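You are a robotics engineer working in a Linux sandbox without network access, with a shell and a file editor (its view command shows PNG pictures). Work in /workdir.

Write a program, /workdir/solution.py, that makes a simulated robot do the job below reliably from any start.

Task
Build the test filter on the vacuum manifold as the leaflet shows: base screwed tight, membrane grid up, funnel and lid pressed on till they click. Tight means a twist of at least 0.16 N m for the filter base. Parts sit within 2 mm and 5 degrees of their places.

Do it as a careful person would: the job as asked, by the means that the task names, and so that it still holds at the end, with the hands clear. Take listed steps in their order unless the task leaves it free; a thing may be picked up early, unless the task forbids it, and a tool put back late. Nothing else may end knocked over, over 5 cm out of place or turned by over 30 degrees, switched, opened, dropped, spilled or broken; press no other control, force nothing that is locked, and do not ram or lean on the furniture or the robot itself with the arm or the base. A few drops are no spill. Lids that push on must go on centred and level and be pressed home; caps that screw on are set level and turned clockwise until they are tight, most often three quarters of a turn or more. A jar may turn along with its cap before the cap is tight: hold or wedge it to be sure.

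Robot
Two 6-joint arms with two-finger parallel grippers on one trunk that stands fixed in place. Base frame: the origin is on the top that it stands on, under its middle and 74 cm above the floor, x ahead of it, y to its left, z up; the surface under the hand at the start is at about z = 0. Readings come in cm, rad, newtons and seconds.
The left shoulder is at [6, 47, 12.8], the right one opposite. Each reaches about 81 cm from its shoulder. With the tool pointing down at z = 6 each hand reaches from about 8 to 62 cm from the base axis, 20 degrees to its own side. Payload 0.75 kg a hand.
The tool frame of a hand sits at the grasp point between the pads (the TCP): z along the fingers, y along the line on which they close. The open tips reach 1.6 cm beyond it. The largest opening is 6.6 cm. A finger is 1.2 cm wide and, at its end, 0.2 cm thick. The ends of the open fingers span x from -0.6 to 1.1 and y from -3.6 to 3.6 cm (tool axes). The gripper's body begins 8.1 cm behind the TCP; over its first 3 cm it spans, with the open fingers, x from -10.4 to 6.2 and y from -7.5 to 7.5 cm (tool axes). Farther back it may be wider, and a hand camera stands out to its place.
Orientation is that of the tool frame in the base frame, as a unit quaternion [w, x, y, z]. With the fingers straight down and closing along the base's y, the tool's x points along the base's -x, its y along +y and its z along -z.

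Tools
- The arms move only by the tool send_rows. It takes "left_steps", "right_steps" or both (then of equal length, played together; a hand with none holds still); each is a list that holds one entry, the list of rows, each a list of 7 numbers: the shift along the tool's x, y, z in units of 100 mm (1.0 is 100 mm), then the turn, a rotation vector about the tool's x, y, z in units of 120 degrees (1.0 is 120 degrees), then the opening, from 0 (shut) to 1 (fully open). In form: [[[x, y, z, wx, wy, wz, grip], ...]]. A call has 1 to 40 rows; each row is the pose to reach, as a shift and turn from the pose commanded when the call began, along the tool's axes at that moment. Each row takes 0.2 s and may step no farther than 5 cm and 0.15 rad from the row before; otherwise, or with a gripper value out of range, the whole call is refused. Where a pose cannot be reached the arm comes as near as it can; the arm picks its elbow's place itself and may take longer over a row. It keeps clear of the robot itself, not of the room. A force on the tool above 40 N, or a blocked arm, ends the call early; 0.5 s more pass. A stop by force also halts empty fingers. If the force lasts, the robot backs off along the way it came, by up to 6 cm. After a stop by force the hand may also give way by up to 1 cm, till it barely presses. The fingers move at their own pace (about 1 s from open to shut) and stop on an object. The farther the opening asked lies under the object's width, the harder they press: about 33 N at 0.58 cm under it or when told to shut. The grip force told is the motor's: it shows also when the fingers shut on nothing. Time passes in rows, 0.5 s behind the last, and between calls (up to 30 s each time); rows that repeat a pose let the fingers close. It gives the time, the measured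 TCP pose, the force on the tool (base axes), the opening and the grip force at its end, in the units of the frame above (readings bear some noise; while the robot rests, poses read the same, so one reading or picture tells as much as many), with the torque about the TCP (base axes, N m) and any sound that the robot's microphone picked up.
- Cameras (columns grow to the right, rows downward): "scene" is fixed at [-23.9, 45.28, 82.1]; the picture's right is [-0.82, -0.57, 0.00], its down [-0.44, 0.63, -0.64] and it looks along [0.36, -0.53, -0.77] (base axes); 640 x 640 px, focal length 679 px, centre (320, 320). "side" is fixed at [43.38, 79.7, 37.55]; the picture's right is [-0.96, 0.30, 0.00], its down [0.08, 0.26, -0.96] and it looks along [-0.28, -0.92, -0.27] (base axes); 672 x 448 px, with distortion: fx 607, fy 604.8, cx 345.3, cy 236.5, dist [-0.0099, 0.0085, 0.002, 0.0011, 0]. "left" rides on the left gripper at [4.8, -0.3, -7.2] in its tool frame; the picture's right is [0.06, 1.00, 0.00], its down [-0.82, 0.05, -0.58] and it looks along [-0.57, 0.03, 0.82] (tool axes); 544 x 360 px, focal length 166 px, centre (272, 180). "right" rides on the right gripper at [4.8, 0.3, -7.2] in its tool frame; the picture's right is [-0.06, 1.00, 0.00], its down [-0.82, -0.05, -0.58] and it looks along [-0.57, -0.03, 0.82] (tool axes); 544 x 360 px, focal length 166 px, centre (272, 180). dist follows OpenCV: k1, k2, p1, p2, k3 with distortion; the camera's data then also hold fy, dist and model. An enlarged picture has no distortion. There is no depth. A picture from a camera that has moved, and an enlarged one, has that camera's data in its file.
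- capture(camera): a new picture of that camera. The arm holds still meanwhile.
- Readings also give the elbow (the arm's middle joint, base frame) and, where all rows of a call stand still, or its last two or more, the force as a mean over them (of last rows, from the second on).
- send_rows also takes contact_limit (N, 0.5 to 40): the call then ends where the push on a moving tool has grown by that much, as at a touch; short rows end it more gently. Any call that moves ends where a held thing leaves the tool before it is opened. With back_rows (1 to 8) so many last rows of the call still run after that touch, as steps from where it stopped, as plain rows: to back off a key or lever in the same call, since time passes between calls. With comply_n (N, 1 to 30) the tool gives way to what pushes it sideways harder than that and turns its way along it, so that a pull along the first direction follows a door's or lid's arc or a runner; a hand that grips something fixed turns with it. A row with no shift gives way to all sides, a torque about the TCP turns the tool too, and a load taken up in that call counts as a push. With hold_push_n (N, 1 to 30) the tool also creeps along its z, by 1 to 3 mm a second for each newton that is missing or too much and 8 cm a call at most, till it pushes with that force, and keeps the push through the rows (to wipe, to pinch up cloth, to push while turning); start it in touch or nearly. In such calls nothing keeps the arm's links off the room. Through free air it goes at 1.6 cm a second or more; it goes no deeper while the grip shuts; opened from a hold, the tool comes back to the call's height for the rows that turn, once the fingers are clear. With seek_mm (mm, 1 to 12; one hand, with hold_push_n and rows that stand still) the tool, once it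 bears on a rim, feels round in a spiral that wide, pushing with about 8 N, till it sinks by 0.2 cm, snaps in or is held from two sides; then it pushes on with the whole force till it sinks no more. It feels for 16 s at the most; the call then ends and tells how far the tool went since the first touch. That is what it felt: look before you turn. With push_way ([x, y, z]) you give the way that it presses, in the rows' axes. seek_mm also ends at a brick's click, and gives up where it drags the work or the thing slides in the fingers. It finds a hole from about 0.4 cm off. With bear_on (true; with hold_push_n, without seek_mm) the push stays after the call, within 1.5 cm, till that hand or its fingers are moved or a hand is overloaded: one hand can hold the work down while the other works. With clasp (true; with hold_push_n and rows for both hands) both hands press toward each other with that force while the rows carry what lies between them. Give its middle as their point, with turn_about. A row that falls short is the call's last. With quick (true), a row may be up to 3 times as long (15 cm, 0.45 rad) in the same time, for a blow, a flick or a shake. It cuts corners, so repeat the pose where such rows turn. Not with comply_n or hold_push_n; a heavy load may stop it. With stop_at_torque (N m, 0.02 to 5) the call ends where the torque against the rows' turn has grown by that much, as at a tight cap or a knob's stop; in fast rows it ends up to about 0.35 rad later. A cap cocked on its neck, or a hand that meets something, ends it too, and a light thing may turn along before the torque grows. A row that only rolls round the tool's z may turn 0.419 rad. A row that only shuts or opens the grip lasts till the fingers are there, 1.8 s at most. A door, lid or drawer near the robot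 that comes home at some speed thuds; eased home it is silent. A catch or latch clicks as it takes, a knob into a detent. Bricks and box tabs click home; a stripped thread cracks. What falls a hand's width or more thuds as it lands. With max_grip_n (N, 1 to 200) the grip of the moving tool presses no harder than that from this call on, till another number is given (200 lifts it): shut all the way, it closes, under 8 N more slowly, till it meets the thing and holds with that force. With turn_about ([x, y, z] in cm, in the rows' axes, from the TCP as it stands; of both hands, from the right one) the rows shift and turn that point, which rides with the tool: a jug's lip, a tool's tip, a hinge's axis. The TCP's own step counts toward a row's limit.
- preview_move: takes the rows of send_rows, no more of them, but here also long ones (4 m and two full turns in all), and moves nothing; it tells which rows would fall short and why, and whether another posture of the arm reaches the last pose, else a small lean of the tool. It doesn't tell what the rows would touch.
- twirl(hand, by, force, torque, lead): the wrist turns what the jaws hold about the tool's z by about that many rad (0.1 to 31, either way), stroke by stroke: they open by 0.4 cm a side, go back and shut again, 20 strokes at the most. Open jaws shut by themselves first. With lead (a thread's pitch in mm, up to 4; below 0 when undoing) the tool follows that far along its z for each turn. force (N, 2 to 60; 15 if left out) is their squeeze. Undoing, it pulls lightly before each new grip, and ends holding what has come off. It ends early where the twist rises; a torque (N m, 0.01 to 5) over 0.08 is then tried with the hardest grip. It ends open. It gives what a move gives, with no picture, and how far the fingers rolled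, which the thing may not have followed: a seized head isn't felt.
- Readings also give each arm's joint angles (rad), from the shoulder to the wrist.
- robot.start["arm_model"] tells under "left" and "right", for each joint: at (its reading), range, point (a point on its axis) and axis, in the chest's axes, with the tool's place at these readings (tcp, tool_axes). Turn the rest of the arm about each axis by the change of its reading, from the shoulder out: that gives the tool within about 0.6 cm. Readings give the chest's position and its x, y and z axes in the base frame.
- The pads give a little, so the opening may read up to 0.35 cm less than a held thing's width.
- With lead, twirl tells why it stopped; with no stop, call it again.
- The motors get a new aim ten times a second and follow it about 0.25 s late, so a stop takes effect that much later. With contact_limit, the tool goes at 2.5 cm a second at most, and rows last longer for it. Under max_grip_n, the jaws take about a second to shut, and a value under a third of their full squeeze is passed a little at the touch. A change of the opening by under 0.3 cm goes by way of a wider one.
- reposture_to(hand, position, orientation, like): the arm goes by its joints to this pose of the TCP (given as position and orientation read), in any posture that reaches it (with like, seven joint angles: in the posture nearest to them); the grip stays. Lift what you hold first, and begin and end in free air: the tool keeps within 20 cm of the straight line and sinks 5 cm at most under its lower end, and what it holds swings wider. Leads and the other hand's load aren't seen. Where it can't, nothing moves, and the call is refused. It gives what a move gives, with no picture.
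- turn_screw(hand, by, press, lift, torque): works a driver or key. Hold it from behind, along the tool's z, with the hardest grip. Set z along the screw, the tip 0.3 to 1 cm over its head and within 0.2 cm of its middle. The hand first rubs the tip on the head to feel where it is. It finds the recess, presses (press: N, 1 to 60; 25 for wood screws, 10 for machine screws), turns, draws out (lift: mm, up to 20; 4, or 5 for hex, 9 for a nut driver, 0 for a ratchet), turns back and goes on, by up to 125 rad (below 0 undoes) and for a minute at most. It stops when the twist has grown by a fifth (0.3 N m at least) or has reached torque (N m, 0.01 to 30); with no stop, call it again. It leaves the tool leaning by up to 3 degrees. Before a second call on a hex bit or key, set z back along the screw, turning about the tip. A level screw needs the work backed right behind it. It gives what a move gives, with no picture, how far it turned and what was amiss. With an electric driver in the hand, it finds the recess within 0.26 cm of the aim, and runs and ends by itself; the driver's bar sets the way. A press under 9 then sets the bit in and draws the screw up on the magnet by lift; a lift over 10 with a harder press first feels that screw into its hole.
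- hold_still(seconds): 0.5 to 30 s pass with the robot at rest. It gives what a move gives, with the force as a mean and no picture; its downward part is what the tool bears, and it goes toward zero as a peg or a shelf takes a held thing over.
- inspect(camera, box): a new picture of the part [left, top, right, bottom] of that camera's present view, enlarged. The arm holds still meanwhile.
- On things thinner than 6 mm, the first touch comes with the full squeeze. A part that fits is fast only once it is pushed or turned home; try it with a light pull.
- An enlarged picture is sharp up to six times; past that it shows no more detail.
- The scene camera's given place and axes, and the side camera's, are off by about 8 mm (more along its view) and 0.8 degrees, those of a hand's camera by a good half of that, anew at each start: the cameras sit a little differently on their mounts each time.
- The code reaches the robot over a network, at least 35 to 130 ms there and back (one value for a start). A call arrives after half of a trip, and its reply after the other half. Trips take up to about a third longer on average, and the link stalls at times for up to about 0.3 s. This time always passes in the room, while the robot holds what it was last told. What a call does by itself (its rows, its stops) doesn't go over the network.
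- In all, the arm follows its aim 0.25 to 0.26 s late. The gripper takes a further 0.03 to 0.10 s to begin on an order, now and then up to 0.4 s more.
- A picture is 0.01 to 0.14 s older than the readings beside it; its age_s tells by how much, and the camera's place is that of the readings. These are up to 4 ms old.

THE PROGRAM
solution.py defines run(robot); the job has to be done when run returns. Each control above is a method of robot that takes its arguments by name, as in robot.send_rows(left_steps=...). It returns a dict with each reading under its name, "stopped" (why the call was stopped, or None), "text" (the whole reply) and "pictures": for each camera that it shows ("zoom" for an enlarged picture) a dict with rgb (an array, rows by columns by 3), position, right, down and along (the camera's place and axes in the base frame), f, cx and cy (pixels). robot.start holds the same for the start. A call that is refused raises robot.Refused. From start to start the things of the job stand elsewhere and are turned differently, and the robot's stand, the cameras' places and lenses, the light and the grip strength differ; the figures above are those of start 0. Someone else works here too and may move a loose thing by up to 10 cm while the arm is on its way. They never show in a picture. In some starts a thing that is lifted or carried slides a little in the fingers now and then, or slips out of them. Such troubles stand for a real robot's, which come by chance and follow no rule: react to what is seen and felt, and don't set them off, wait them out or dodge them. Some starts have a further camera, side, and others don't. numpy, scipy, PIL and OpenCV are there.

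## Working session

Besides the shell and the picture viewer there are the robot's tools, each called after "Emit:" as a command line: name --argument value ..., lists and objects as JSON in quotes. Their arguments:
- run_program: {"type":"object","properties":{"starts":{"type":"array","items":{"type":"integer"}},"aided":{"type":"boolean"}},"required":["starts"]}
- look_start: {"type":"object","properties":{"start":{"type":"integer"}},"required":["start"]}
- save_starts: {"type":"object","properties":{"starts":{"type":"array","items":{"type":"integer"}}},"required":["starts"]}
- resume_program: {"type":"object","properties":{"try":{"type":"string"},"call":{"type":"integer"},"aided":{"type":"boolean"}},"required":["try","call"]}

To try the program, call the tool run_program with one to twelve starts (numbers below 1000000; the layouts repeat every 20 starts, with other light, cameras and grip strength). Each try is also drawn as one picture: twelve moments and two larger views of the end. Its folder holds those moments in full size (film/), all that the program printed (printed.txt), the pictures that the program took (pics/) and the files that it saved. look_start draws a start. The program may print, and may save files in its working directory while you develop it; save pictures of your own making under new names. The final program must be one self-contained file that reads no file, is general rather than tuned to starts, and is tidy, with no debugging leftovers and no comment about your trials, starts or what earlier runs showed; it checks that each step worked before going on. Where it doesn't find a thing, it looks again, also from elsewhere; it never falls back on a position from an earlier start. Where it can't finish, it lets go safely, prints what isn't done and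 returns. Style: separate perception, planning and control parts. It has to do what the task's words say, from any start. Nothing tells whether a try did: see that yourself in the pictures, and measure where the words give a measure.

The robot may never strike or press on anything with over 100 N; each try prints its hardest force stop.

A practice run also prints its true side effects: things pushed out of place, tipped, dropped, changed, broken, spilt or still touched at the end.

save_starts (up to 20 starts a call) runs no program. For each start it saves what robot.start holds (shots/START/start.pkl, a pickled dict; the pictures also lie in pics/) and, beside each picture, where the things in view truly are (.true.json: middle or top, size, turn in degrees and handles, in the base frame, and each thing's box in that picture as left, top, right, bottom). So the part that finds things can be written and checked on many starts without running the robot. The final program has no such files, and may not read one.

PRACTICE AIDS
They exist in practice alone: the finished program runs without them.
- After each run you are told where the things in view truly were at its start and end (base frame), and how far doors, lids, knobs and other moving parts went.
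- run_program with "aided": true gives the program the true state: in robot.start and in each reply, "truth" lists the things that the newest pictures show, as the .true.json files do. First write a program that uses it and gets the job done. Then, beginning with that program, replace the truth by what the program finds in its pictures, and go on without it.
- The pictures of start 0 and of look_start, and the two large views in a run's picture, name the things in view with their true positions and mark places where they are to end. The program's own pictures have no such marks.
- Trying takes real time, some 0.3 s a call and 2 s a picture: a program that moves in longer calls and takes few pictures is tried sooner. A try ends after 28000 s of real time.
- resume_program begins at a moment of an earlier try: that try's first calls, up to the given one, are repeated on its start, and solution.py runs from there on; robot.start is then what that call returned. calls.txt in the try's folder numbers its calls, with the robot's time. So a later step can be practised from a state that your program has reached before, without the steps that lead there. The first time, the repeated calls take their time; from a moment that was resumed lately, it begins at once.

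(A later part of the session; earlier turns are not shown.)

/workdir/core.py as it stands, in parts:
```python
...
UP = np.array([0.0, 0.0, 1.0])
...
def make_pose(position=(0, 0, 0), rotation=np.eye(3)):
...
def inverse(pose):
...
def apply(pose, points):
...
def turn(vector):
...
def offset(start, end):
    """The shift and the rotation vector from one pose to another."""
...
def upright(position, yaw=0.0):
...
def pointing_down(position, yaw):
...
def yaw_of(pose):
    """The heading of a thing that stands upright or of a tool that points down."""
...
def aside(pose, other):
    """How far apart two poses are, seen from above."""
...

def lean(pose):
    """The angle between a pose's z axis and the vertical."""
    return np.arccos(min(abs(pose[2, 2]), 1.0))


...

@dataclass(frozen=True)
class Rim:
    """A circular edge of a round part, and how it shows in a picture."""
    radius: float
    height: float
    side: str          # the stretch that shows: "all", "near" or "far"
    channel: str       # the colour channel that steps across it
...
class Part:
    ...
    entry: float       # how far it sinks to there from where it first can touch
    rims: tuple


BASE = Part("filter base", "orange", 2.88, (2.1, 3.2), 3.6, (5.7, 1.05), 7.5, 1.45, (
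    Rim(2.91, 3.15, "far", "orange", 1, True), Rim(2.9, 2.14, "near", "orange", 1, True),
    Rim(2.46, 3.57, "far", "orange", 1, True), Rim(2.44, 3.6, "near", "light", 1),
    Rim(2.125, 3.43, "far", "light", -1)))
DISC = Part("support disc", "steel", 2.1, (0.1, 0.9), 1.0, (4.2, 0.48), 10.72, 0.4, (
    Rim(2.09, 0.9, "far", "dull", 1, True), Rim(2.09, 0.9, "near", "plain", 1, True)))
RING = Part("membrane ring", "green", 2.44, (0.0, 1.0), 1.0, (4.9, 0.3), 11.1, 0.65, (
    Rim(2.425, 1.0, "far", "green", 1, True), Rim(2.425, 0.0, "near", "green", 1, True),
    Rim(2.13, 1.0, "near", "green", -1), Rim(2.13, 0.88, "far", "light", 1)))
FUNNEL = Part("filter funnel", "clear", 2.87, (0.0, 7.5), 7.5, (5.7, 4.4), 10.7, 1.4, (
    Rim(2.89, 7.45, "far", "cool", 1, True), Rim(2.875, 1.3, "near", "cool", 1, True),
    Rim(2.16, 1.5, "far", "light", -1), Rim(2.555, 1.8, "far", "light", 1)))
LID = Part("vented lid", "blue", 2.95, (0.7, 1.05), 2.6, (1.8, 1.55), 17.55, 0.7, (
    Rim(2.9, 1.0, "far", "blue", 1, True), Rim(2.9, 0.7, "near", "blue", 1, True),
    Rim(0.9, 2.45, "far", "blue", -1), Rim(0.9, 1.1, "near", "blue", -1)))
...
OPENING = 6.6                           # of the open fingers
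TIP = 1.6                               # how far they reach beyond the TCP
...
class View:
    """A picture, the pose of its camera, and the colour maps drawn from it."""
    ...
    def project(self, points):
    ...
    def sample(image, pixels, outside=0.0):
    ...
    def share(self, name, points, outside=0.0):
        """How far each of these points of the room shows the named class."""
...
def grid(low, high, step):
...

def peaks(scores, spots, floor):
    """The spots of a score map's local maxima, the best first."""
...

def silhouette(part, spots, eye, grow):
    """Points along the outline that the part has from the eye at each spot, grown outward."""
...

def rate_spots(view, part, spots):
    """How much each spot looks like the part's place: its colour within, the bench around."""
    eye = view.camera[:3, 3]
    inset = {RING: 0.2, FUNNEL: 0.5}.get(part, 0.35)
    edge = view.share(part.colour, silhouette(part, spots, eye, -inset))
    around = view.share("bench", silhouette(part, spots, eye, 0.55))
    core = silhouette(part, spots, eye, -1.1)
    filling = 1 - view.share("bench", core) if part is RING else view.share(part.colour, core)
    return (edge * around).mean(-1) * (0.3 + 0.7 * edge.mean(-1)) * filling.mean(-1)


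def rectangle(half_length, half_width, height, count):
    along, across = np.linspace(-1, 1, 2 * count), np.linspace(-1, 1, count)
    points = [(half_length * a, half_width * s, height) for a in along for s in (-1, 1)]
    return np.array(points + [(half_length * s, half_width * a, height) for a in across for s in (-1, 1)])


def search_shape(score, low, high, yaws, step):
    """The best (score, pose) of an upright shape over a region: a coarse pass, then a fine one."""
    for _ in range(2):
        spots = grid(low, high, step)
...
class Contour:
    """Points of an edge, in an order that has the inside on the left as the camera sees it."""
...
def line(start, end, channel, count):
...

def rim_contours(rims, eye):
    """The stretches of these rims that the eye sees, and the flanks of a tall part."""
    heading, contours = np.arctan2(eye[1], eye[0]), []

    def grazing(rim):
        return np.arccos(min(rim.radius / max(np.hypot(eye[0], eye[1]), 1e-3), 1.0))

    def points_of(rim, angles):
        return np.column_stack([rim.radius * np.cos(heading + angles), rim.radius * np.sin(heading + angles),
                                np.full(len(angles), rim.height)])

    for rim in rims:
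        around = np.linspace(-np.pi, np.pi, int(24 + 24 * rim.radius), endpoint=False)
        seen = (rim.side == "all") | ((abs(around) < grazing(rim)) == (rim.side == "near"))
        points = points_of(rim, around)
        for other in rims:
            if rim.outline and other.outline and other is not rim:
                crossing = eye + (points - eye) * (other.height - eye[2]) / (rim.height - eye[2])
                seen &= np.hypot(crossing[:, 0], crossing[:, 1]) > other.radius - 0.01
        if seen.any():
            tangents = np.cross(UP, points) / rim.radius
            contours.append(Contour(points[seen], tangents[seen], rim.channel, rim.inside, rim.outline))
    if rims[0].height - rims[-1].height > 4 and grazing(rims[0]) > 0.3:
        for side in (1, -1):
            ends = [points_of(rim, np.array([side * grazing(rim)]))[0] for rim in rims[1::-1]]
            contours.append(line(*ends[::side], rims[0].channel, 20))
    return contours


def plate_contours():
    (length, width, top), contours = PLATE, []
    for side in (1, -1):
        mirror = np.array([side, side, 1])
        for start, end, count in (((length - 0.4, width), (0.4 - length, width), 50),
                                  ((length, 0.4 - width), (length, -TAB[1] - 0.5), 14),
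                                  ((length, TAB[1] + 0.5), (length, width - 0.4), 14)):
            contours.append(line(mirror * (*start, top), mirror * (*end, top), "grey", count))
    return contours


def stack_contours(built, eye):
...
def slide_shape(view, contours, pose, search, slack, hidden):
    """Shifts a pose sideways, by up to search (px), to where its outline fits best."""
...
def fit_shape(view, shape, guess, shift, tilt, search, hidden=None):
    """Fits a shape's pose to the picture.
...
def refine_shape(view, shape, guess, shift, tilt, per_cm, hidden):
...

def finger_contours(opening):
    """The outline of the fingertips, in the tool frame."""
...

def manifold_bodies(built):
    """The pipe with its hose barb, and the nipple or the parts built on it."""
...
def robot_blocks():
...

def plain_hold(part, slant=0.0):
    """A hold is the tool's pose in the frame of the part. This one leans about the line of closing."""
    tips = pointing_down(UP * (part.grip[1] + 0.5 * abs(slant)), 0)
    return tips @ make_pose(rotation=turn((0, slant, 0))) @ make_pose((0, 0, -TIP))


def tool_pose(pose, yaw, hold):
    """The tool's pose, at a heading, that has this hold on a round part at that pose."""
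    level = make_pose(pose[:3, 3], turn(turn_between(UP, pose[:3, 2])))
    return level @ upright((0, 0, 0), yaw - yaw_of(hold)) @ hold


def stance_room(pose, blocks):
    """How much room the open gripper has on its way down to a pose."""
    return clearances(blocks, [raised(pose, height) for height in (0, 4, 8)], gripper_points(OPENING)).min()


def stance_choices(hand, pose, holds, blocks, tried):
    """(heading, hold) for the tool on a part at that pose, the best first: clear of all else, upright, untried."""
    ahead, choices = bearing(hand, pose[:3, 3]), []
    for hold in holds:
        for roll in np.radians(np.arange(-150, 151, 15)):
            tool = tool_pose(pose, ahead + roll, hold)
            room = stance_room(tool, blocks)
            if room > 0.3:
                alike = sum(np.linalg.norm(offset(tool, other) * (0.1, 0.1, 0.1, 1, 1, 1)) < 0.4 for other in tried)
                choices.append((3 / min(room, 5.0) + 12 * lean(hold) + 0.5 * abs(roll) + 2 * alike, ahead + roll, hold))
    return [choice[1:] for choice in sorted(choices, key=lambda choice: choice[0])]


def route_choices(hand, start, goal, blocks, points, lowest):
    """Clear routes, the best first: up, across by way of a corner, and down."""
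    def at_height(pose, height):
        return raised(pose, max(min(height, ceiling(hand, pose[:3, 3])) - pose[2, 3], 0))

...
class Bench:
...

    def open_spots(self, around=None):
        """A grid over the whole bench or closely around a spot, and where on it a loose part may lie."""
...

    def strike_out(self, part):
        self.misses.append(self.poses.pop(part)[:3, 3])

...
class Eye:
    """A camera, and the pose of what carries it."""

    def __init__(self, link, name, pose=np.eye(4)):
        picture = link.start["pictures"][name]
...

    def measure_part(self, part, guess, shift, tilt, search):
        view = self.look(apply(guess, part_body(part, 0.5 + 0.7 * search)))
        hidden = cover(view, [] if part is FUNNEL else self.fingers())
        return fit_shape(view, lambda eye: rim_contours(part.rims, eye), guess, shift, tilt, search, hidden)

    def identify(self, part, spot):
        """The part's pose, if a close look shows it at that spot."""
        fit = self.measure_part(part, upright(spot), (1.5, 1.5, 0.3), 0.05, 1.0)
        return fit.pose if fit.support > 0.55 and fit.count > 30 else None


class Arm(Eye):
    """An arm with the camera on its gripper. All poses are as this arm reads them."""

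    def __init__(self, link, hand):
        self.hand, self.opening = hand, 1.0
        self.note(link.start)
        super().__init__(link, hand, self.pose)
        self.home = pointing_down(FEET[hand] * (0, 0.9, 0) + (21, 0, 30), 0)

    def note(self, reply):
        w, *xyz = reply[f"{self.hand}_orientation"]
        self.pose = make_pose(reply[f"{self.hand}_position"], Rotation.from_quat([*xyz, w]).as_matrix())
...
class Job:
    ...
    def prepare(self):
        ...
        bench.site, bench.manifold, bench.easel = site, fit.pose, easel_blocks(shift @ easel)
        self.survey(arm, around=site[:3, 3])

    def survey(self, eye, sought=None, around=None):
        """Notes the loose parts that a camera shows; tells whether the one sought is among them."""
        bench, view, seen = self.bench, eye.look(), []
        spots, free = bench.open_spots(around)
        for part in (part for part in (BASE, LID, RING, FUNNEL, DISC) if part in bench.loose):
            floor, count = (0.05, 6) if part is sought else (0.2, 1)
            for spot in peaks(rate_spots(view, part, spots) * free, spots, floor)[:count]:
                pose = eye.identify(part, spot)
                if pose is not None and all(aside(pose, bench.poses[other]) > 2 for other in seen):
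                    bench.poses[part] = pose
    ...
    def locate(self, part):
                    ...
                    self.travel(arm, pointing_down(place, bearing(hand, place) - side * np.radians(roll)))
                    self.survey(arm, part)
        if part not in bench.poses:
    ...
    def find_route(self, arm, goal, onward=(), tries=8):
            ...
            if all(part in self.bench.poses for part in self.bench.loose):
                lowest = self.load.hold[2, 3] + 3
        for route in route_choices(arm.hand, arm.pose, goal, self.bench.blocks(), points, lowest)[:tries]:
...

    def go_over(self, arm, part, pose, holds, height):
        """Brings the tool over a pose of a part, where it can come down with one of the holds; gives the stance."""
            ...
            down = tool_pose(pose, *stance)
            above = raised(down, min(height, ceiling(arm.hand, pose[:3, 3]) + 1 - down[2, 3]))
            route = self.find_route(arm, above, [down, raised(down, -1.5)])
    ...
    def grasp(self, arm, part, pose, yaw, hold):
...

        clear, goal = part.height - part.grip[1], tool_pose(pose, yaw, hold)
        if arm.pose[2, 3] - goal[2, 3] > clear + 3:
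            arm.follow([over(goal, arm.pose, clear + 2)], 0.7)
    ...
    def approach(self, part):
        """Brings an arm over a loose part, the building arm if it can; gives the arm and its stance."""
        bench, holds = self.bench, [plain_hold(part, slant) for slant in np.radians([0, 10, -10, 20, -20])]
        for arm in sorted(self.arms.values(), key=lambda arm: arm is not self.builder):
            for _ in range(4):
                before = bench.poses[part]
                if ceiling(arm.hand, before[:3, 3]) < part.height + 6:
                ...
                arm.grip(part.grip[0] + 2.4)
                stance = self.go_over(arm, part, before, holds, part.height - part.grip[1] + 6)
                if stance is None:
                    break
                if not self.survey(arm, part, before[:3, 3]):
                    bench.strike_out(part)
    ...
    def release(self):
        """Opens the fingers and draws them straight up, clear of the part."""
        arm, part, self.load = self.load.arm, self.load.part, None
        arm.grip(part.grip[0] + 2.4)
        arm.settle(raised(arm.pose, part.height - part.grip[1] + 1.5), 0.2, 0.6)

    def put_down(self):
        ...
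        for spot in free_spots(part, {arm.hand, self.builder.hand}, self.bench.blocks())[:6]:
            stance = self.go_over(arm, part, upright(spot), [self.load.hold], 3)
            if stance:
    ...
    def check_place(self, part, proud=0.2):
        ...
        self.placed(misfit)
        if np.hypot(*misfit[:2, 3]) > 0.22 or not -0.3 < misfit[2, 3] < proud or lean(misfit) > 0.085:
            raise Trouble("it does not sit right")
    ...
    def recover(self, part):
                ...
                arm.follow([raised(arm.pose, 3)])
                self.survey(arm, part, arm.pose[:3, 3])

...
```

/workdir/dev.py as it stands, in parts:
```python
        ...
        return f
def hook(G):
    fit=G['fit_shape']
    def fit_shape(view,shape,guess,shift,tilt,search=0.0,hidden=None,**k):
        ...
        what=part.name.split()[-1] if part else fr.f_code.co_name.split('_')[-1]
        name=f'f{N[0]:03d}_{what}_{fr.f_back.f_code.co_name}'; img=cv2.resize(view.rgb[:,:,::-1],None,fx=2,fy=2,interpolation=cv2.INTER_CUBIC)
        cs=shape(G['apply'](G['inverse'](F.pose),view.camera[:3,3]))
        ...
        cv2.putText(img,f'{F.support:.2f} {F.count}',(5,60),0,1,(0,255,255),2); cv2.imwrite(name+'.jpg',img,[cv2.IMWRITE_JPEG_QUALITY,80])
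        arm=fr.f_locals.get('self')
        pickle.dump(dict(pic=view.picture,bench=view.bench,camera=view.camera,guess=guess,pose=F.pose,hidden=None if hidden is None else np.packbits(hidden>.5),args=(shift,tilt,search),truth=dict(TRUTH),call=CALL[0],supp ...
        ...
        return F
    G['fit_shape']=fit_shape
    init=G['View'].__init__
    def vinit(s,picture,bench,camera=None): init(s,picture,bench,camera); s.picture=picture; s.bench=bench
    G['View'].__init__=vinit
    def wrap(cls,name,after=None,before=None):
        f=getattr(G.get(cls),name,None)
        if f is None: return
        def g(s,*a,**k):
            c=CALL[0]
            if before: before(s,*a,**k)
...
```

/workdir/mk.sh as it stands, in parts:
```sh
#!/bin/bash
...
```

View /workdir/tmp/m.png

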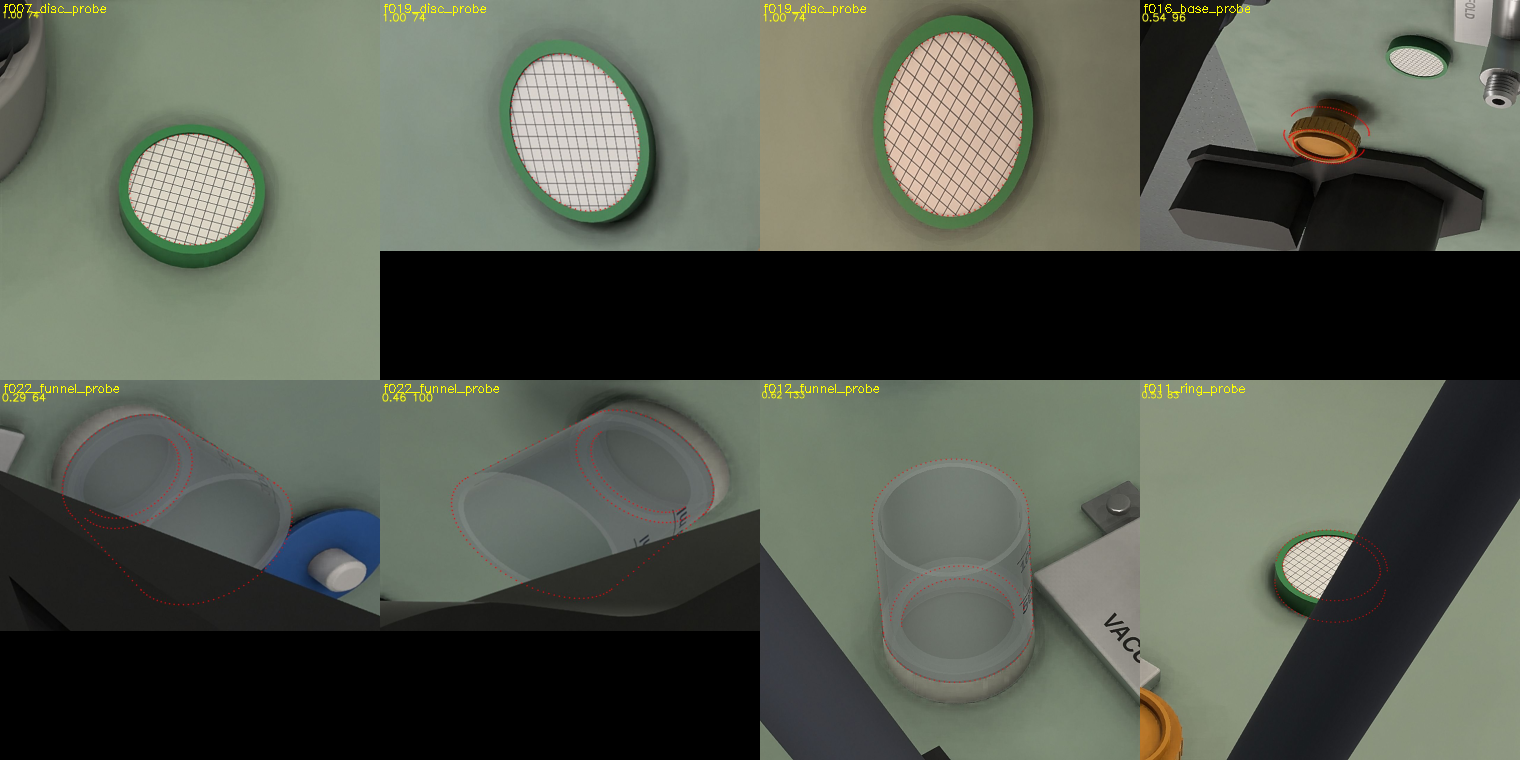

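```bash
cd /workdir; cat > ed.py <<'E'
def sub(p,a,b,n=1):
    p='/workdir/'+p; s=open(p).read(); assert s.count(a)>=1,(p,a); open(p,'w').write(s.replace(a,b) if n==0 else s.replace(a,b,n))
def between(p,a,b,new):
    p='/workdir/'+p; s=open(p).read(); i=s.index(a); j=s.index(b,i) if b else len(s); open(p,'w').write(s[:i]+new+s[j:])
A,B,C,D,E,F,G=['src/'+x+'.py' for x in 'a_base b_shapes c_view d_fit e_plan f_arm g_job'.split()]
E
python3 - <<'EE'
from ed import *
sub(B,'''    rims: tuple

''','''    rims: tuple        # what shows of it from above
    drums: tuple = ()  # its shape from any side, as cylinders: radius, from, to, colour channel
    marks: tuple = ()  # rims that tell its ends apart from the side or from below
    lies: tuple = ()   # the tilts, in degrees, at which it comes to rest when it has fallen over

''')
sub(B,'''    Rim(2.125, 3.43, "far", "light", -1)))
''','''    Rim(2.125, 3.43, "far", "light", -1)),
    ((1.6, 0.0, 2.14, "orange"), (2.9, 2.14, 3.15, "orange"), (2.46, 3.15, 3.57, "orange")),
    (Rim(0.95, 0.0, "under", "light", 1),), (65, 180))
''')
sub(B,'''Rim(2.555, 1.8, "far", "light", 1)))
''','''Rim(2.555, 1.8, "far", "light", 1)),
    ((2.87, 0.0, 1.3, "grey"), (2.88, 1.3, 7.45, "cool")), (Rim(2.875, 1.3, "near", "cool", 1),), (90, 180))
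''')
sub(B,'''"all", "near" or "far"''','''"near", "far", or all of it from "under" the part''')
between(D,'def rim_contours','def plate_contours','''def rim_contours(rims, eye):
    """The stretches of these rims that the eye sees, and the flanks if the first rim is above the last."""
    heading, contours = np.arctan2(eye[1], eye[0]), []

    def grazing(rim):
        return np.arccos(min(rim.radius / max(np.hypot(eye[0], eye[1]), 1e-3), 1.0))

    def points_of(rim, angles):
        return np.column_stack([rim.radius * np.cos(heading + angles), rim.radius * np.sin(heading + angles),
                                np.full(len(angles), rim.height)])

    for rim in rims:
        around = np.linspace(-np.pi, np.pi, int(24 + 24 * rim.radius), endpoint=False)
        near = abs(around) < grazing(rim)
        seen = {"near": near, "far": ~near, "under": np.full(len(near), eye[2] < -0.5 * np.hypot(*eye[:2]))}[rim.side]
        points = points_of(rim, around)
        for other in rims:
            if rim.outline and other.outline and other is not rim:
                crossing = eye + (points - eye) * (other.height - eye[2]) / (rim.height - eye[2])
                seen &= np.hypot(crossing[:, 0], crossing[:, 1]) > other.radius - 0.01
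        if seen.any():
            tangents = np.cross(UP, points) / rim.radius
            contours.append(Contour(points[seen], tangents[seen], rim.channel, rim.inside, rim.outline))
    if rims[0].height - rims[-1].height > 0.5 and grazing(rims[0]) > 0.3:
        for side in (1, -1):
            ends = [points_of(rim, np.array([side * grazing(rim)]))[0] for rim in rims[1::-1]]
            contours.append(line(*ends[::side], rims[0].channel, 2 + int(3 * (rims[0].height - rims[1].height))))
    return contours


def passes_by(eye, points, drum):
    """Whether the lines of sight to these points miss a cylinder."""
    radius, low, high, _ = drum
    rays = points - eye
    ends = np.sort((np.array([[low], [high]]) - eye[2]) / (rays[:, 2] + 1e-9), axis=0)
    nearest = np.clip(-(rays[:, :2] @ eye[:2]) / (rays[:, :2] ** 2).sum(1), *ends)
    return np.linalg.norm(eye[:2] + nearest[:, None] * rays[:, :2], axis=1) > radius + 0.02


def solid_contours(part, eye):
    """The outline of a part from any side, and those of its marks that face the eye."""
    contours = []
    for drum in part.drums:
        radius, low, high, channel = drum
        rims = [Rim(radius, z, "far" if way * (eye[2] - z) > 0 else "near", channel, 1 if eye[2] > z else -1)
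                for z, way in ((high, 1), (low, -1))]
        for contour in rim_contours(rims, eye):
            free = np.all([passes_by(eye, contour.points, other) for other in part.drums if other is not drum], axis=0)
            if free.any():
                contours.append(replace(contour, points=contour.points[free], tangents=contour.tangents[free], outline=True))
    marks = part.marks + tuple(rim for rim in part.rims if not rim.outline and eye[2] > np.hypot(*eye[:2]))
    return contours + [replace(contour, outline=mark in part.marks) for mark in marks
                       for contour in rim_contours([mark], eye)]


''')
sub(D,'''def finger_contours''','''def fit_any_way_up(view, part, spot, hidden):
    """Fits a part that stands or lies at about that spot, whichever way bears out the most edges."""
    per_cm, fits = view.focal / apply(inverse(view.camera), spot)[2], []
    for tilt in (0,) + part.lies:
        for yaw in np.radians(np.arange(0, 360 if tilt % 180 else 1, 15)):
            guess = upright(spot, yaw) @ lying(part, np.radians(tilt))
            outline = [c for c in solid_contours(part, apply(inverse(guess), view.camera[:3, 3])) if c.outline]
            for search in (3.5, 0.5):
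                guess = slide_shape(view, outline, guess, search * per_cm, max(0.1 * (search + 1) * per_cm, 2.0), hidden)
            fits.append(refine_shape(view, lambda eye: solid_contours(part, eye), guess, 0.7, 0.1, per_cm, hidden))
    return max(fits, key=lambda fit: fit.support * fit.count)


def finger_contours''')
sub(D,'''def manifold_bodies''','''def lying(part, tilt):
    """The pose of a part that rests on the bench with its middle over the origin, tipped toward x."""
    pose = make_pose(rotation=turn((0, tilt, 0))) @ make_pose(-UP * part.height / 2)
    return make_pose(-UP * apply(pose, part_body(part))[:, 2].min()) @ pose


def manifold_bodies''')
sub(A,'''def lean(pose):
    """The angle between a pose's z axis and the vertical."""
    return np.arccos(min(abs(pose[2, 2]), 1.0))
''','''def tilt_of(pose):
    """How far a thing is tipped from upright."""
    return np.arccos(np.clip(pose[2, 2], -1, 1))


def lean(pose):
    """How far the tool leans from pointing down."""
    return np.pi - tilt_of(pose)
''')
between(F,'    def measure_part(','class Arm','''    def measure_part(self, part, guess, shift, tilt, search):
        view = self.look(apply(guess, part_body(part, 0.5 + 0.7 * search)))
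        hidden = cover(view, [] if part is FUNNEL else self.fingers())
        fallen = part.drums and tilt_of(guess) > 0.5
        return fit_shape(view, lambda eye: solid_contours(part, eye) if fallen else rim_contours(part.rims, eye),
                         guess, shift, tilt, search, hidden)

    def identify(self, part, spot, any_way_up=False):
        """The part's pose, if a close look shows it at that spot."""
        fit = self.measure_part(part, upright(spot), (1.5, 1.5, 0.3), 0.05, 1.0)
        if any_way_up and part.lies and fit.support < 0.8:
            view = self.look(spot + part_body(part, 3.5))
            other = fit_any_way_up(view, part, spot, cover(view, self.fingers()))
            fit = other if tilt_of(other.pose) > 0.5 and other.support > 0.6 else fit
        if fit.support < 0.5 or fit.count < 30:
            return None
        if part is DISC and self.identify(RING, spot) is not None:      # the membrane has the same outline
            return None
        return fit.pose


''')
sub(F,'''    """A camera, and the pose of what carries it."""
''','''    """A camera, and the pose of what carries it."""
    sight = 2.0             # how far aside its measures can be trusted, in heights of the camera
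''')
sub(F,'''All poses are as this arm reads them."""
''','''All poses are as this arm reads them."""
    sight = 1.2
''')
between(E,'def plain_hold','def stance_room','''def plain_hold(part, slant=0.0):
    """A hold is the tool's pose in the frame of the part. This one leans about the line of closing."""
    beyond = min(part.height - part.grip[1], 2 * TIP) / 2       # from the middle of the contact to the fingertips
    contact = pointing_down(UP * (part.grip[1] + beyond + 0.4 * abs(np.sin(slant))), 0)
    return contact @ make_pose(rotation=turn((0, slant, 0))) @ make_pose(UP * (beyond * (1 - abs(slant) / np.pi) - TIP))


def squared(hold):
    """The same hold on a round part, closing along the part's y axis."""
    return upright((0, 0, 0), -yaw_of(hold)) @ hold


def tool_pose(pose, yaw, hold):
    """The tool's pose, as near to a heading as can be, that has this hold on a round part at that pose."""
    ahead = np.cross(turn(UP * yaw)[:, 1], pose[:3, 2])
    ahead /= np.linalg.norm(ahead)
    return make_pose(pose[:3, 3], np.column_stack([ahead, np.cross(pose[:3, 2], ahead), pose[:3, 2]])) @ squared(hold)


def reach_down(part, pose, tool):
    """How far the fingertips are below the top of a part."""
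    return apply(pose, part_body(part))[:, 2].max() - apply(tool, UP * TIP)[2]


def setting_down(part, hold):
    """Turns a hold into one on the spot where the part is put: upright if the tool can lean so far, else on its side."""
    if lean(hold) < MAX_LEAN:
        return hold
    return min((lying(part, way * np.radians(88)) @ squared(hold) for way in (1, -1)), key=lean)


''')
between(E,'def stance_choices','def route_choices','''def stance_choices(hand, pose, holds, blocks, tried):
    """(heading, hold) for the tool on a part at that pose, the best first: clear of all else, upright, untried."""
    ahead, body, choices = bearing(hand, pose[:3, 3]), gripper_points(OPENING)[20:], []
    for roll in np.radians(np.arange(-165, 166, 15)):
        if abs(turn(UP * (ahead + roll))[:, 1] @ pose[:3, 2]) > 0.14:
            continue
        for hold in holds:
            tool = tool_pose(pose, ahead + roll, hold)
            room = stance_room(tool, blocks)
            if room > 0.3 and lean(tool) < MAX_LEAN and apply(tool, body)[:, 2].min() > 1.2:
                alike = sum(np.linalg.norm(offset(tool, other) * (0.1, 0.1, 0.1, 1, 1, 1)) < 0.4 for other in tried)
                cost = 3 / min(room, 5.0) + 12 * max(lean(hold), lean(tool)) + 0.5 * abs(roll) + 2 * alike
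                choices.append((cost, ahead + roll, hold))
    return [choice[1:] for choice in sorted(choices, key=lambda choice: choice[0])]


''')
sub(E,'''

@dataclass
class Block''','''MAX_LEAN = 1.0                          # of the tool near the bench
SLANTS = np.radians([0, 10, -10, 20, -20, -32, -50, 90, -90, -140])     # of holds; the steep ones are for fallen parts


@dataclass
class Block''')
between(E,'    def open_spots','    def strike_out','''    def open_spots(self, eye, sight):
        """A grid over the bench, and where on it a loose part may lie within sight of an eye."""
        spots = grid((-8, -50), (50, 50), 0.35)
        blocks = robot_blocks() + [Block(upright(spot), 2.0, 1.0) for spot in self.misses]
        return spots, ((distances(blocks, spots) > 0) & (distances(self.easel, spots + UP * 3) > -1.5)
                       & (np.linalg.norm((spots - eye)[..., :2], axis=-1) < sight * eye[2]))

''')
sub(E,'''        self.misses.append(self.poses.pop(part)[:3, 3])''','''        self.misses.append(self.poses.pop(part)[:3, 3] * (1, 1, 0))''')
between(C,'def peaks(','def silhouette','')
between(C,'def rate_spots','def rectangle','''def rate_spots(view, part, spots):
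    """How much each spot looks like the part's place: its colour within, the bench around."""
    eye = view.camera[:3, 3]
    inset = {RING: 0.2, FUNNEL: 0.5}.get(part, 0.35)
    edge = view.share(part.colour, silhouette(part, spots, eye, -inset))
    around = view.share("bench", silhouette(part, spots, eye, 0.55))
    core = silhouette(part, spots, eye, -1.1)
    filling = 1 - view.share("bench", core) if part is RING else view.share(part.colour, core)
    return (edge * around).mean(-1) * (0.3 + 0.7 * edge.mean(-1)) * filling.mean(-1)


def search_part(view, part, spots, free, floor):
    """The free spots of a grid where the part may be, the likeliest first."""
    scores = np.zeros(free.shape)
    scores[free] = rate_spots(view, part, spots[free])
    found = (scores == maximum_filter(scores, 13)) & (scores > floor)
    return spots[found][np.argsort(-scores[found])]


''')
sub(G,'self.survey(arm, around=site[:3, 3])','self.survey(arm)')
sub(G,'def survey(self, eye, sought=None, around=None):','def survey(self, eye, sought=None):')
sub(G,'bench.open_spots(around)','bench.open_spots(view.camera[:3, 3], eye.sight)')
sub(G,'''peaks(rate_spots(view, part, spots) * free, spots, floor)[:count]:
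                pose = eye.identify(part, spot)
                if pose is not None and all(aside(pose, bench.poses[other]) > 2 for other in seen):''','''search_part(view, part, spots, free, floor)[:count]:
                pose = eye.identify(part, spot, part is sought)
                if pose is not None:''')
sub(G,'for part in (part for part in (BASE, LID, RING, FUNNEL, DISC) if part in bench.loose):','for part in bench.loose:')
sub(G,'self.survey(arm, part, before[:3, 3])','self.survey(arm, part)')
sub(G,'self.survey(arm, part, arm.pose[:3, 3])','self.survey(arm, part)')
sub(G,'for slant in np.radians([0, 10, -10, 20, -20])]','for slant in SLANTS]')
sub(G,'lowest = self.load.hold[2, 3] + 3','lowest = points[:, 2].max() + 3')
sub(G,'''            above = raised(down, min(height, ceiling''','''            height = 3 if self.load else reach_down(part, pose, down) + 6
            above = raised(down, min(height, ceiling''')
sub(G,'def go_over(self, arm, part, pose, holds, height):','def go_over(self, arm, part, pose, holds):')
sub(G,'self.go_over(arm, part, before, holds, part.height - part.grip[1] + 6)','self.go_over(arm, part, before, holds)')
sub(G,'self.go_over(arm, part, upright(spot), [self.load.hold], 3)','self.go_over(arm, part, upright(spot), [setting_down(part, self.load.hold)])')
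sub(G,'''        clear, goal = part.height - part.grip[1], tool_pose(pose, yaw, hold)
''','''        goal = tool_pose(pose, yaw, hold)
        clear = reach_down(part, pose, goal)
''')
sub(G,'''        arm, part, self.load = self.load.arm, self.load.part, None
        arm.grip(part.grip[0] + 2.4)
        arm.settle(raised(arm.pose, part.height - part.grip[1] + 1.5), 0.2, 0.6)
''','''        load, arm, self.load = self.load, self.load.arm, None
        clear = reach_down(load.part, load.pose, arm.pose) + 1.5
        arm.grip(load.part.grip[0] + 2.4)
        arm.settle(raised(arm.pose, clear), 0.2, 0.6)
''')
sub(G,'''        for _ in range(4):
            if not self.load:''','''        for _ in range(6):
            if not self.load:''')
sub(G,'lean(misfit) > 0.085','tilt_of(misfit) > 0.085')
sub('dev.py',"    G['fit_shape']=fit_shape\n","""    G['fit_shape']=fit_shape
    anyw=G['fit_any_way_up']
    def fit_any(view,part,spot,hidden):
        F=anyw(view,part,spot,hidden); N[0]+=1; name=f'f{N[0]:03d}_{part.name.split()[-1]}_any'
        img=overlay(G,view,G['solid_contours'](part,G['apply'](G['inverse'](F.pose),view.camera[:3,3])),F,hidden); cv2.imwrite(name+'.jpg',img,[cv2.IMWRITE_JPEG_QUALITY,80])
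        pickle.dump(dict(pic=view.picture,bench=view.bench,camera=view.camera,spot=spot,pose=F.pose,hidden=np.packbits(hidden>.5),truth=dict(TRUTH),call=CALL[0],support=F.support),open(name+'.pk','wb'))
        pr('  ',name,f'sup {F.support:.2f} n {F.count}','mid',G['apply'](F.pose,G['UP']*part.height/2),'tilt %.0f'%np.degrees(G['tilt_of'](F.pose)),tr(part)); return F
    G['fit_any_way_up']=fit_any
""")
between('dev.py',"; img=cv2.resize(view.rgb","        arm=fr.f_locals","""
        img=overlay(G,view,shape(G['apply'](G['inverse'](F.pose),view.camera[:3,3])),F,hidden); cv2.imwrite(name+'.jpg',img,[cv2.IMWRITE_JPEG_QUALITY,80])
""")
sub('dev.py','def hook(G):','''def overlay(G,view,cs,F,hidden):
    img=cv2.resize(view.rgb[:,:,::-1],None,fx=2,fy=2,interpolation=cv2.INTER_CUBIC)
    for c in cs:
        U=view.project(G['apply'](F.pose,c.points)); H=view.sample(hidden,U) if hidden is not None else 0*U[:,0]
        for u,h in zip(U,H):
            if np.all(abs(u)<1e4): cv2.circle(img,tuple(int(x) for x in np.round(((u+0.5)*2-0.5)*16)),36,(255,255,0) if h>.5 else (0,0,255),-1,cv2.LINE_AA,4)
    cv2.putText(img,f"{F.support:.2f} {F.count} t{np.degrees(G['tilt_of'](F.pose)):.0f}",(5,90),0,1.5,(0,255,255),3); return img
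def hook(G):''')
EE
./mk.sh; grep -n "lean(" core.py
cat > t_any.py <<'E'
import sys,glob,pickle,time
from core import *
import core,dev
G=vars(core)
def load(f):
    d=pickle.load(open(f,'rb')); v=View(d['pic'],d['bench'],d['camera']); h=d.get('hidden')
    h=np.zeros(v.rgb.shape[:2],np.float32) if h is None else np.unpackbits(h)[:v.rgb.shape[0]*v.rgb.shape[1]].reshape(v.rgb.shape[:2]).astype(np.float32)
    return d,v,h
if __name__=='__main__':
    cells=[]
    for f in sys.argv[1:]:
        d,v,h=load(f); part=BASE if 'base' in f else FUNNEL if 'funnel' in f else LID if 'lid' in f else RING
        spot=d.get('spot',d['pose'][:3,3]*(1,1,0)); t=time.time(); F=fit_any_way_up(v,part,spot,h); T=d['truth'].get(part.name.split()[-1],{})
        print(f[5:],'sup %.2f n %d tilt %.0f'%(F.support,F.count,np.degrees(tilt_of(F.pose))),apply(F.pose,UP*part.height/2).round(1),'T',T.get('centre'),T.get('tilt'),'was %.2f'%d['support'],'%.1fs'%(time.time()-t))
        im=dev.overlay(G,v,solid_contours(part,apply(inverse(F.pose),v.camera[:3,3])),F,h); c=np.zeros((300,380,3),np.uint8); s=min(380/im.shape[1],300/im.shape[0]); im=cv2.resize(im,None,fx=s,fy=s,interpolation=cv2.INTER_AREA); c[:im.shape[0],:im.shape[1]]=im[:300,:380]; cells.append(c)
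    while len(cells)%4: cells.append(0*c)
    cv2.imwrite('tmp/m.png',np.vstack([np.hstack(cells[i:i+4]) for i in range(0,min(len(cells),16),4)]))
E
ls runs/021_start4/*funnel*.pk | tail -12; python3 t_any.py runs/024_start51/f01[026]*.pk runs/025_start64/f012*.pk runs/025_start61/f012*.pk runs/025_start61/f005*.pk runs/025_start61/f017*.pk runs/025_start61/f021*.pk
```

```text
90:def lean(pose):
684:    return make_pose(UP * gap + height * (goal[:3, 2] / goal[2, 2] - UP) * (lean(goal) < 0.12)) @ goal
747:    if lean(hold) < MAX_LEAN:
766:            if room > 0.3 and lean(tool) < MAX_LEAN and apply(tool, body)[:, 2].min() > 1.2:
768:                cost = 3 / min(room, 5.0) + 12 * max(lean(hold), lean(tool)) + 0.5 * abs(roll) + 2 * alike
1308:            if self.load.arm is self.builder and lean(self.load.hold) < 0.07:
runs/021_start4/f078_funnel_pick_up.pk
runs/021_start4/f079_funnel_aim.pk
runs/021_start4/f080_funnel_pick_up.pk
runs/021_start4/f081_funnel_aim.pk
runs/021_start4/f082_funnel_pick_up.pk
runs/021_start4/f083_funnel_aim.pk
runs/021_start4/f084_funnel_pick_up.pk
runs/021_start4/f085_funnel_aim.pk
runs/021_start4/f086_funnel_pick_up.pk
runs/021_start4/f087_funnel_aim.pk
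runs/021_start4/f088_funnel_pick_up.pk
runs/021_start4/f089_funnel_aim.pk
024_start51/f010_base_pick_up.pk sup 0.69 n 84 tilt 65 [27.1 -1.2  2.7] T [28.0, 0.2, 2.5] 65 was 0.18 1.2s
024_start51/f012_base_pick_up.pk sup 0.78 n 145 tilt 65 [27.1 -1.3  2.8] T [28.0, 0.2, 2.5] 65 was 0.22 1.1s
024_start51/f016_base_pick_up.pk sup 0.78 n 147 tilt 65 [27.1 -1.4  2.8] T [28.0, 0.2, 2.5] 65 was 0.21 1.1s
025_start64/f012_funnel_probe.pk sup 0.67 n 176 tilt 1 [ 9.  11.7  4.6] T [9.1, 12.6, 3.8] 0 was 0.62 1.2s
025_start61/f012_funnel_probe.pk sup 0.68 n 180 tilt 1 [19.1 15.3  4.5] T [19.5, 15.7, 3.8] 0 was 0.63 1.2s
025_start61/f005_base_probe.pk sup 0.81 n 147 tilt 1 [  0.7 -15.    2.7] T [1.5, -14.9, 1.8] 0 was 0.84 1.3s
025_start61/f017_base_probe.pk sup 0.78 n 142 tilt 2 [  2.1 -14.3   1.4] T [1.5, -14.9, 1.8] 0 was 0.83 1.1s
025_start61/f021_funnel_probe.pk sup 0.96 n 173 tilt 2 [20.2 15.9  3.8] T [19.5, 15.7, 3.8] 0 was 0.62 1.1s
```

View /workdir/tmp/m.png

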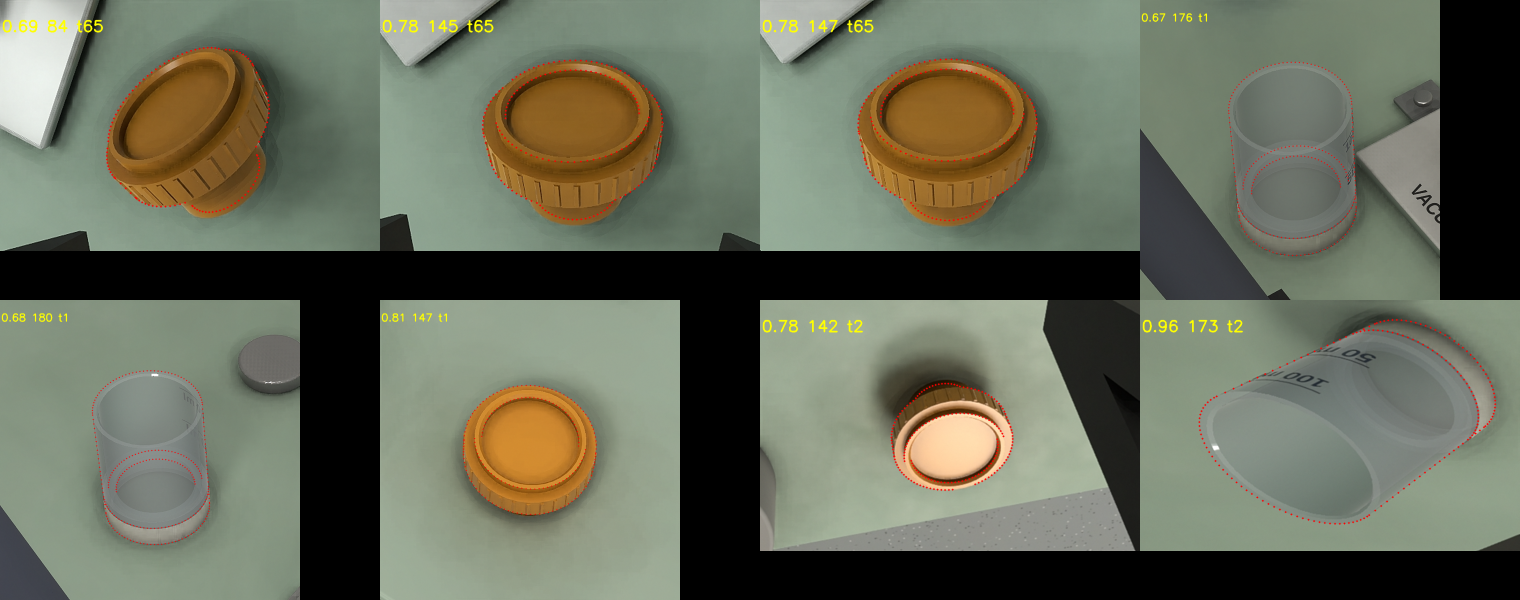

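```bash
cd /workdir; grep -a "funnel_" runs/021_start4/log.txt | grep -a "tilt90" | cut -c1-150 | head -5; python3 t_any.py $(grep -a "funnel_" runs/021_start4/log.txt | grep -a "tilt90" | awk '{print "runs/021_start4/"$2".pk"}' | head -12)
```

```text
[374]    f068_funnel_pick_up sup 0.09 n 22 pos [ 2.78 13.88 -1.02] d [ 0.22  0.71 -1.02] tilt [-0.1  0. ] T[3.2, 12.4] z-1.1 tilt90 yaw99.0
[376]    f069_funnel_aim sup 0.11 n 28 pos [ 2.71 14.05 -1.56] d [-0.06  0.17 -0.54] tilt [-0.4 -0. ] T[3.2, 12.4] z-1.1 tilt90 yaw99.0
[393]    f070_funnel_pick_up sup 0.08 n 19 pos [ 2.68 13.44 -0.01] d [-0.03 -0.01 -0.01] tilt [ 0.4 -0.1] T[3.2, 12.4] z-1.1 tilt90 yaw99.0
[395]    f071_funnel_aim sup 0.06 n 15 pos [ 2.59 13.53 -0.12] d [-0.1   0.09 -0.11] tilt [ 0.5 -0.2] T[3.2, 12.4] z-1.1 tilt90 yaw99.0
[412]    f072_funnel_pick_up sup 0.13 n 31 pos [ 2.36 14.1  -0.59] d [-0.65  0.86 -0.59] tilt [0.1 2.7] T[3.2, 12.4] z-1.1 tilt90 yaw99.0
021_start4/f068_funnel_pick_up.pk sup 0.95 n 163 tilt 92 [ 3.8 12.8  2.7] T [3.2, 12.4, 2.9] 90 was 0.09 0.9s
021_start4/f069_funnel_aim.pk sup 0.96 n 161 tilt 92 [ 3.8 12.8  2.7] T [3.2, 12.4, 2.9] 90 was 0.11 1.0s
021_start4/f070_funnel_pick_up.pk sup 0.95 n 162 tilt 92 [ 3.8 12.8  2.7] T [3.2, 12.4, 2.9] 90 was 0.08 1.0s
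021_start4/f071_funnel_aim.pk sup 0.96 n 165 tilt 92 [ 3.7 12.8  2.7] T [3.2, 12.4, 2.9] 90 was 0.06 0.9s
021_start4/f072_funnel_pick_up.pk sup 0.96 n 165 tilt 91 [ 3.8 12.8  2.7] T [3.2, 12.4, 2.9] 90 was 0.13 0.9s
021_start4/f073_funnel_aim.pk sup 0.96 n 164 tilt 92 [ 3.7 12.8  2.7] T [3.2, 12.4, 2.9] 90 was 0.10 0.9s
021_start4/f074_funnel_pick_up.pk sup 0.96 n 164 tilt 91 [ 3.8 12.8  2.7] T [3.2, 12.4, 2.9] 90 was 0.18 0.9s
021_start4/f075_funnel_aim.pk sup 0.96 n 156 tilt 92 [ 3.7 12.7  2.6] T [3.2, 12.4, 2.9] 90 was 0.09 0.9s
021_start4/f076_funnel_pick_up.pk sup 0.96 n 165 tilt 92 [ 3.8 12.8  2.7] T [3.2, 12.4, 2.9] 90 was 0.08 0.9s
021_start4/f077_funnel_aim.pk sup 0.96 n 164 tilt 91 [ 3.7 12.8  2.7] T [3.2, 12.4, 2.9] 90 was 0.10 1.0s
021_start4/f078_funnel_pick_up.pk sup 0.96 n 165 tilt 92 [ 3.8 12.8  2.7] T [3.2, 12.4, 2.9] 90 was 0.09 1.0s
021_start4/f079_funnel_aim.pk sup 0.97 n 166 tilt 91 [ 3.8 12.8  2.7] T [3.2, 12.4, 2.9] 90 was 0.09 0.9s
```

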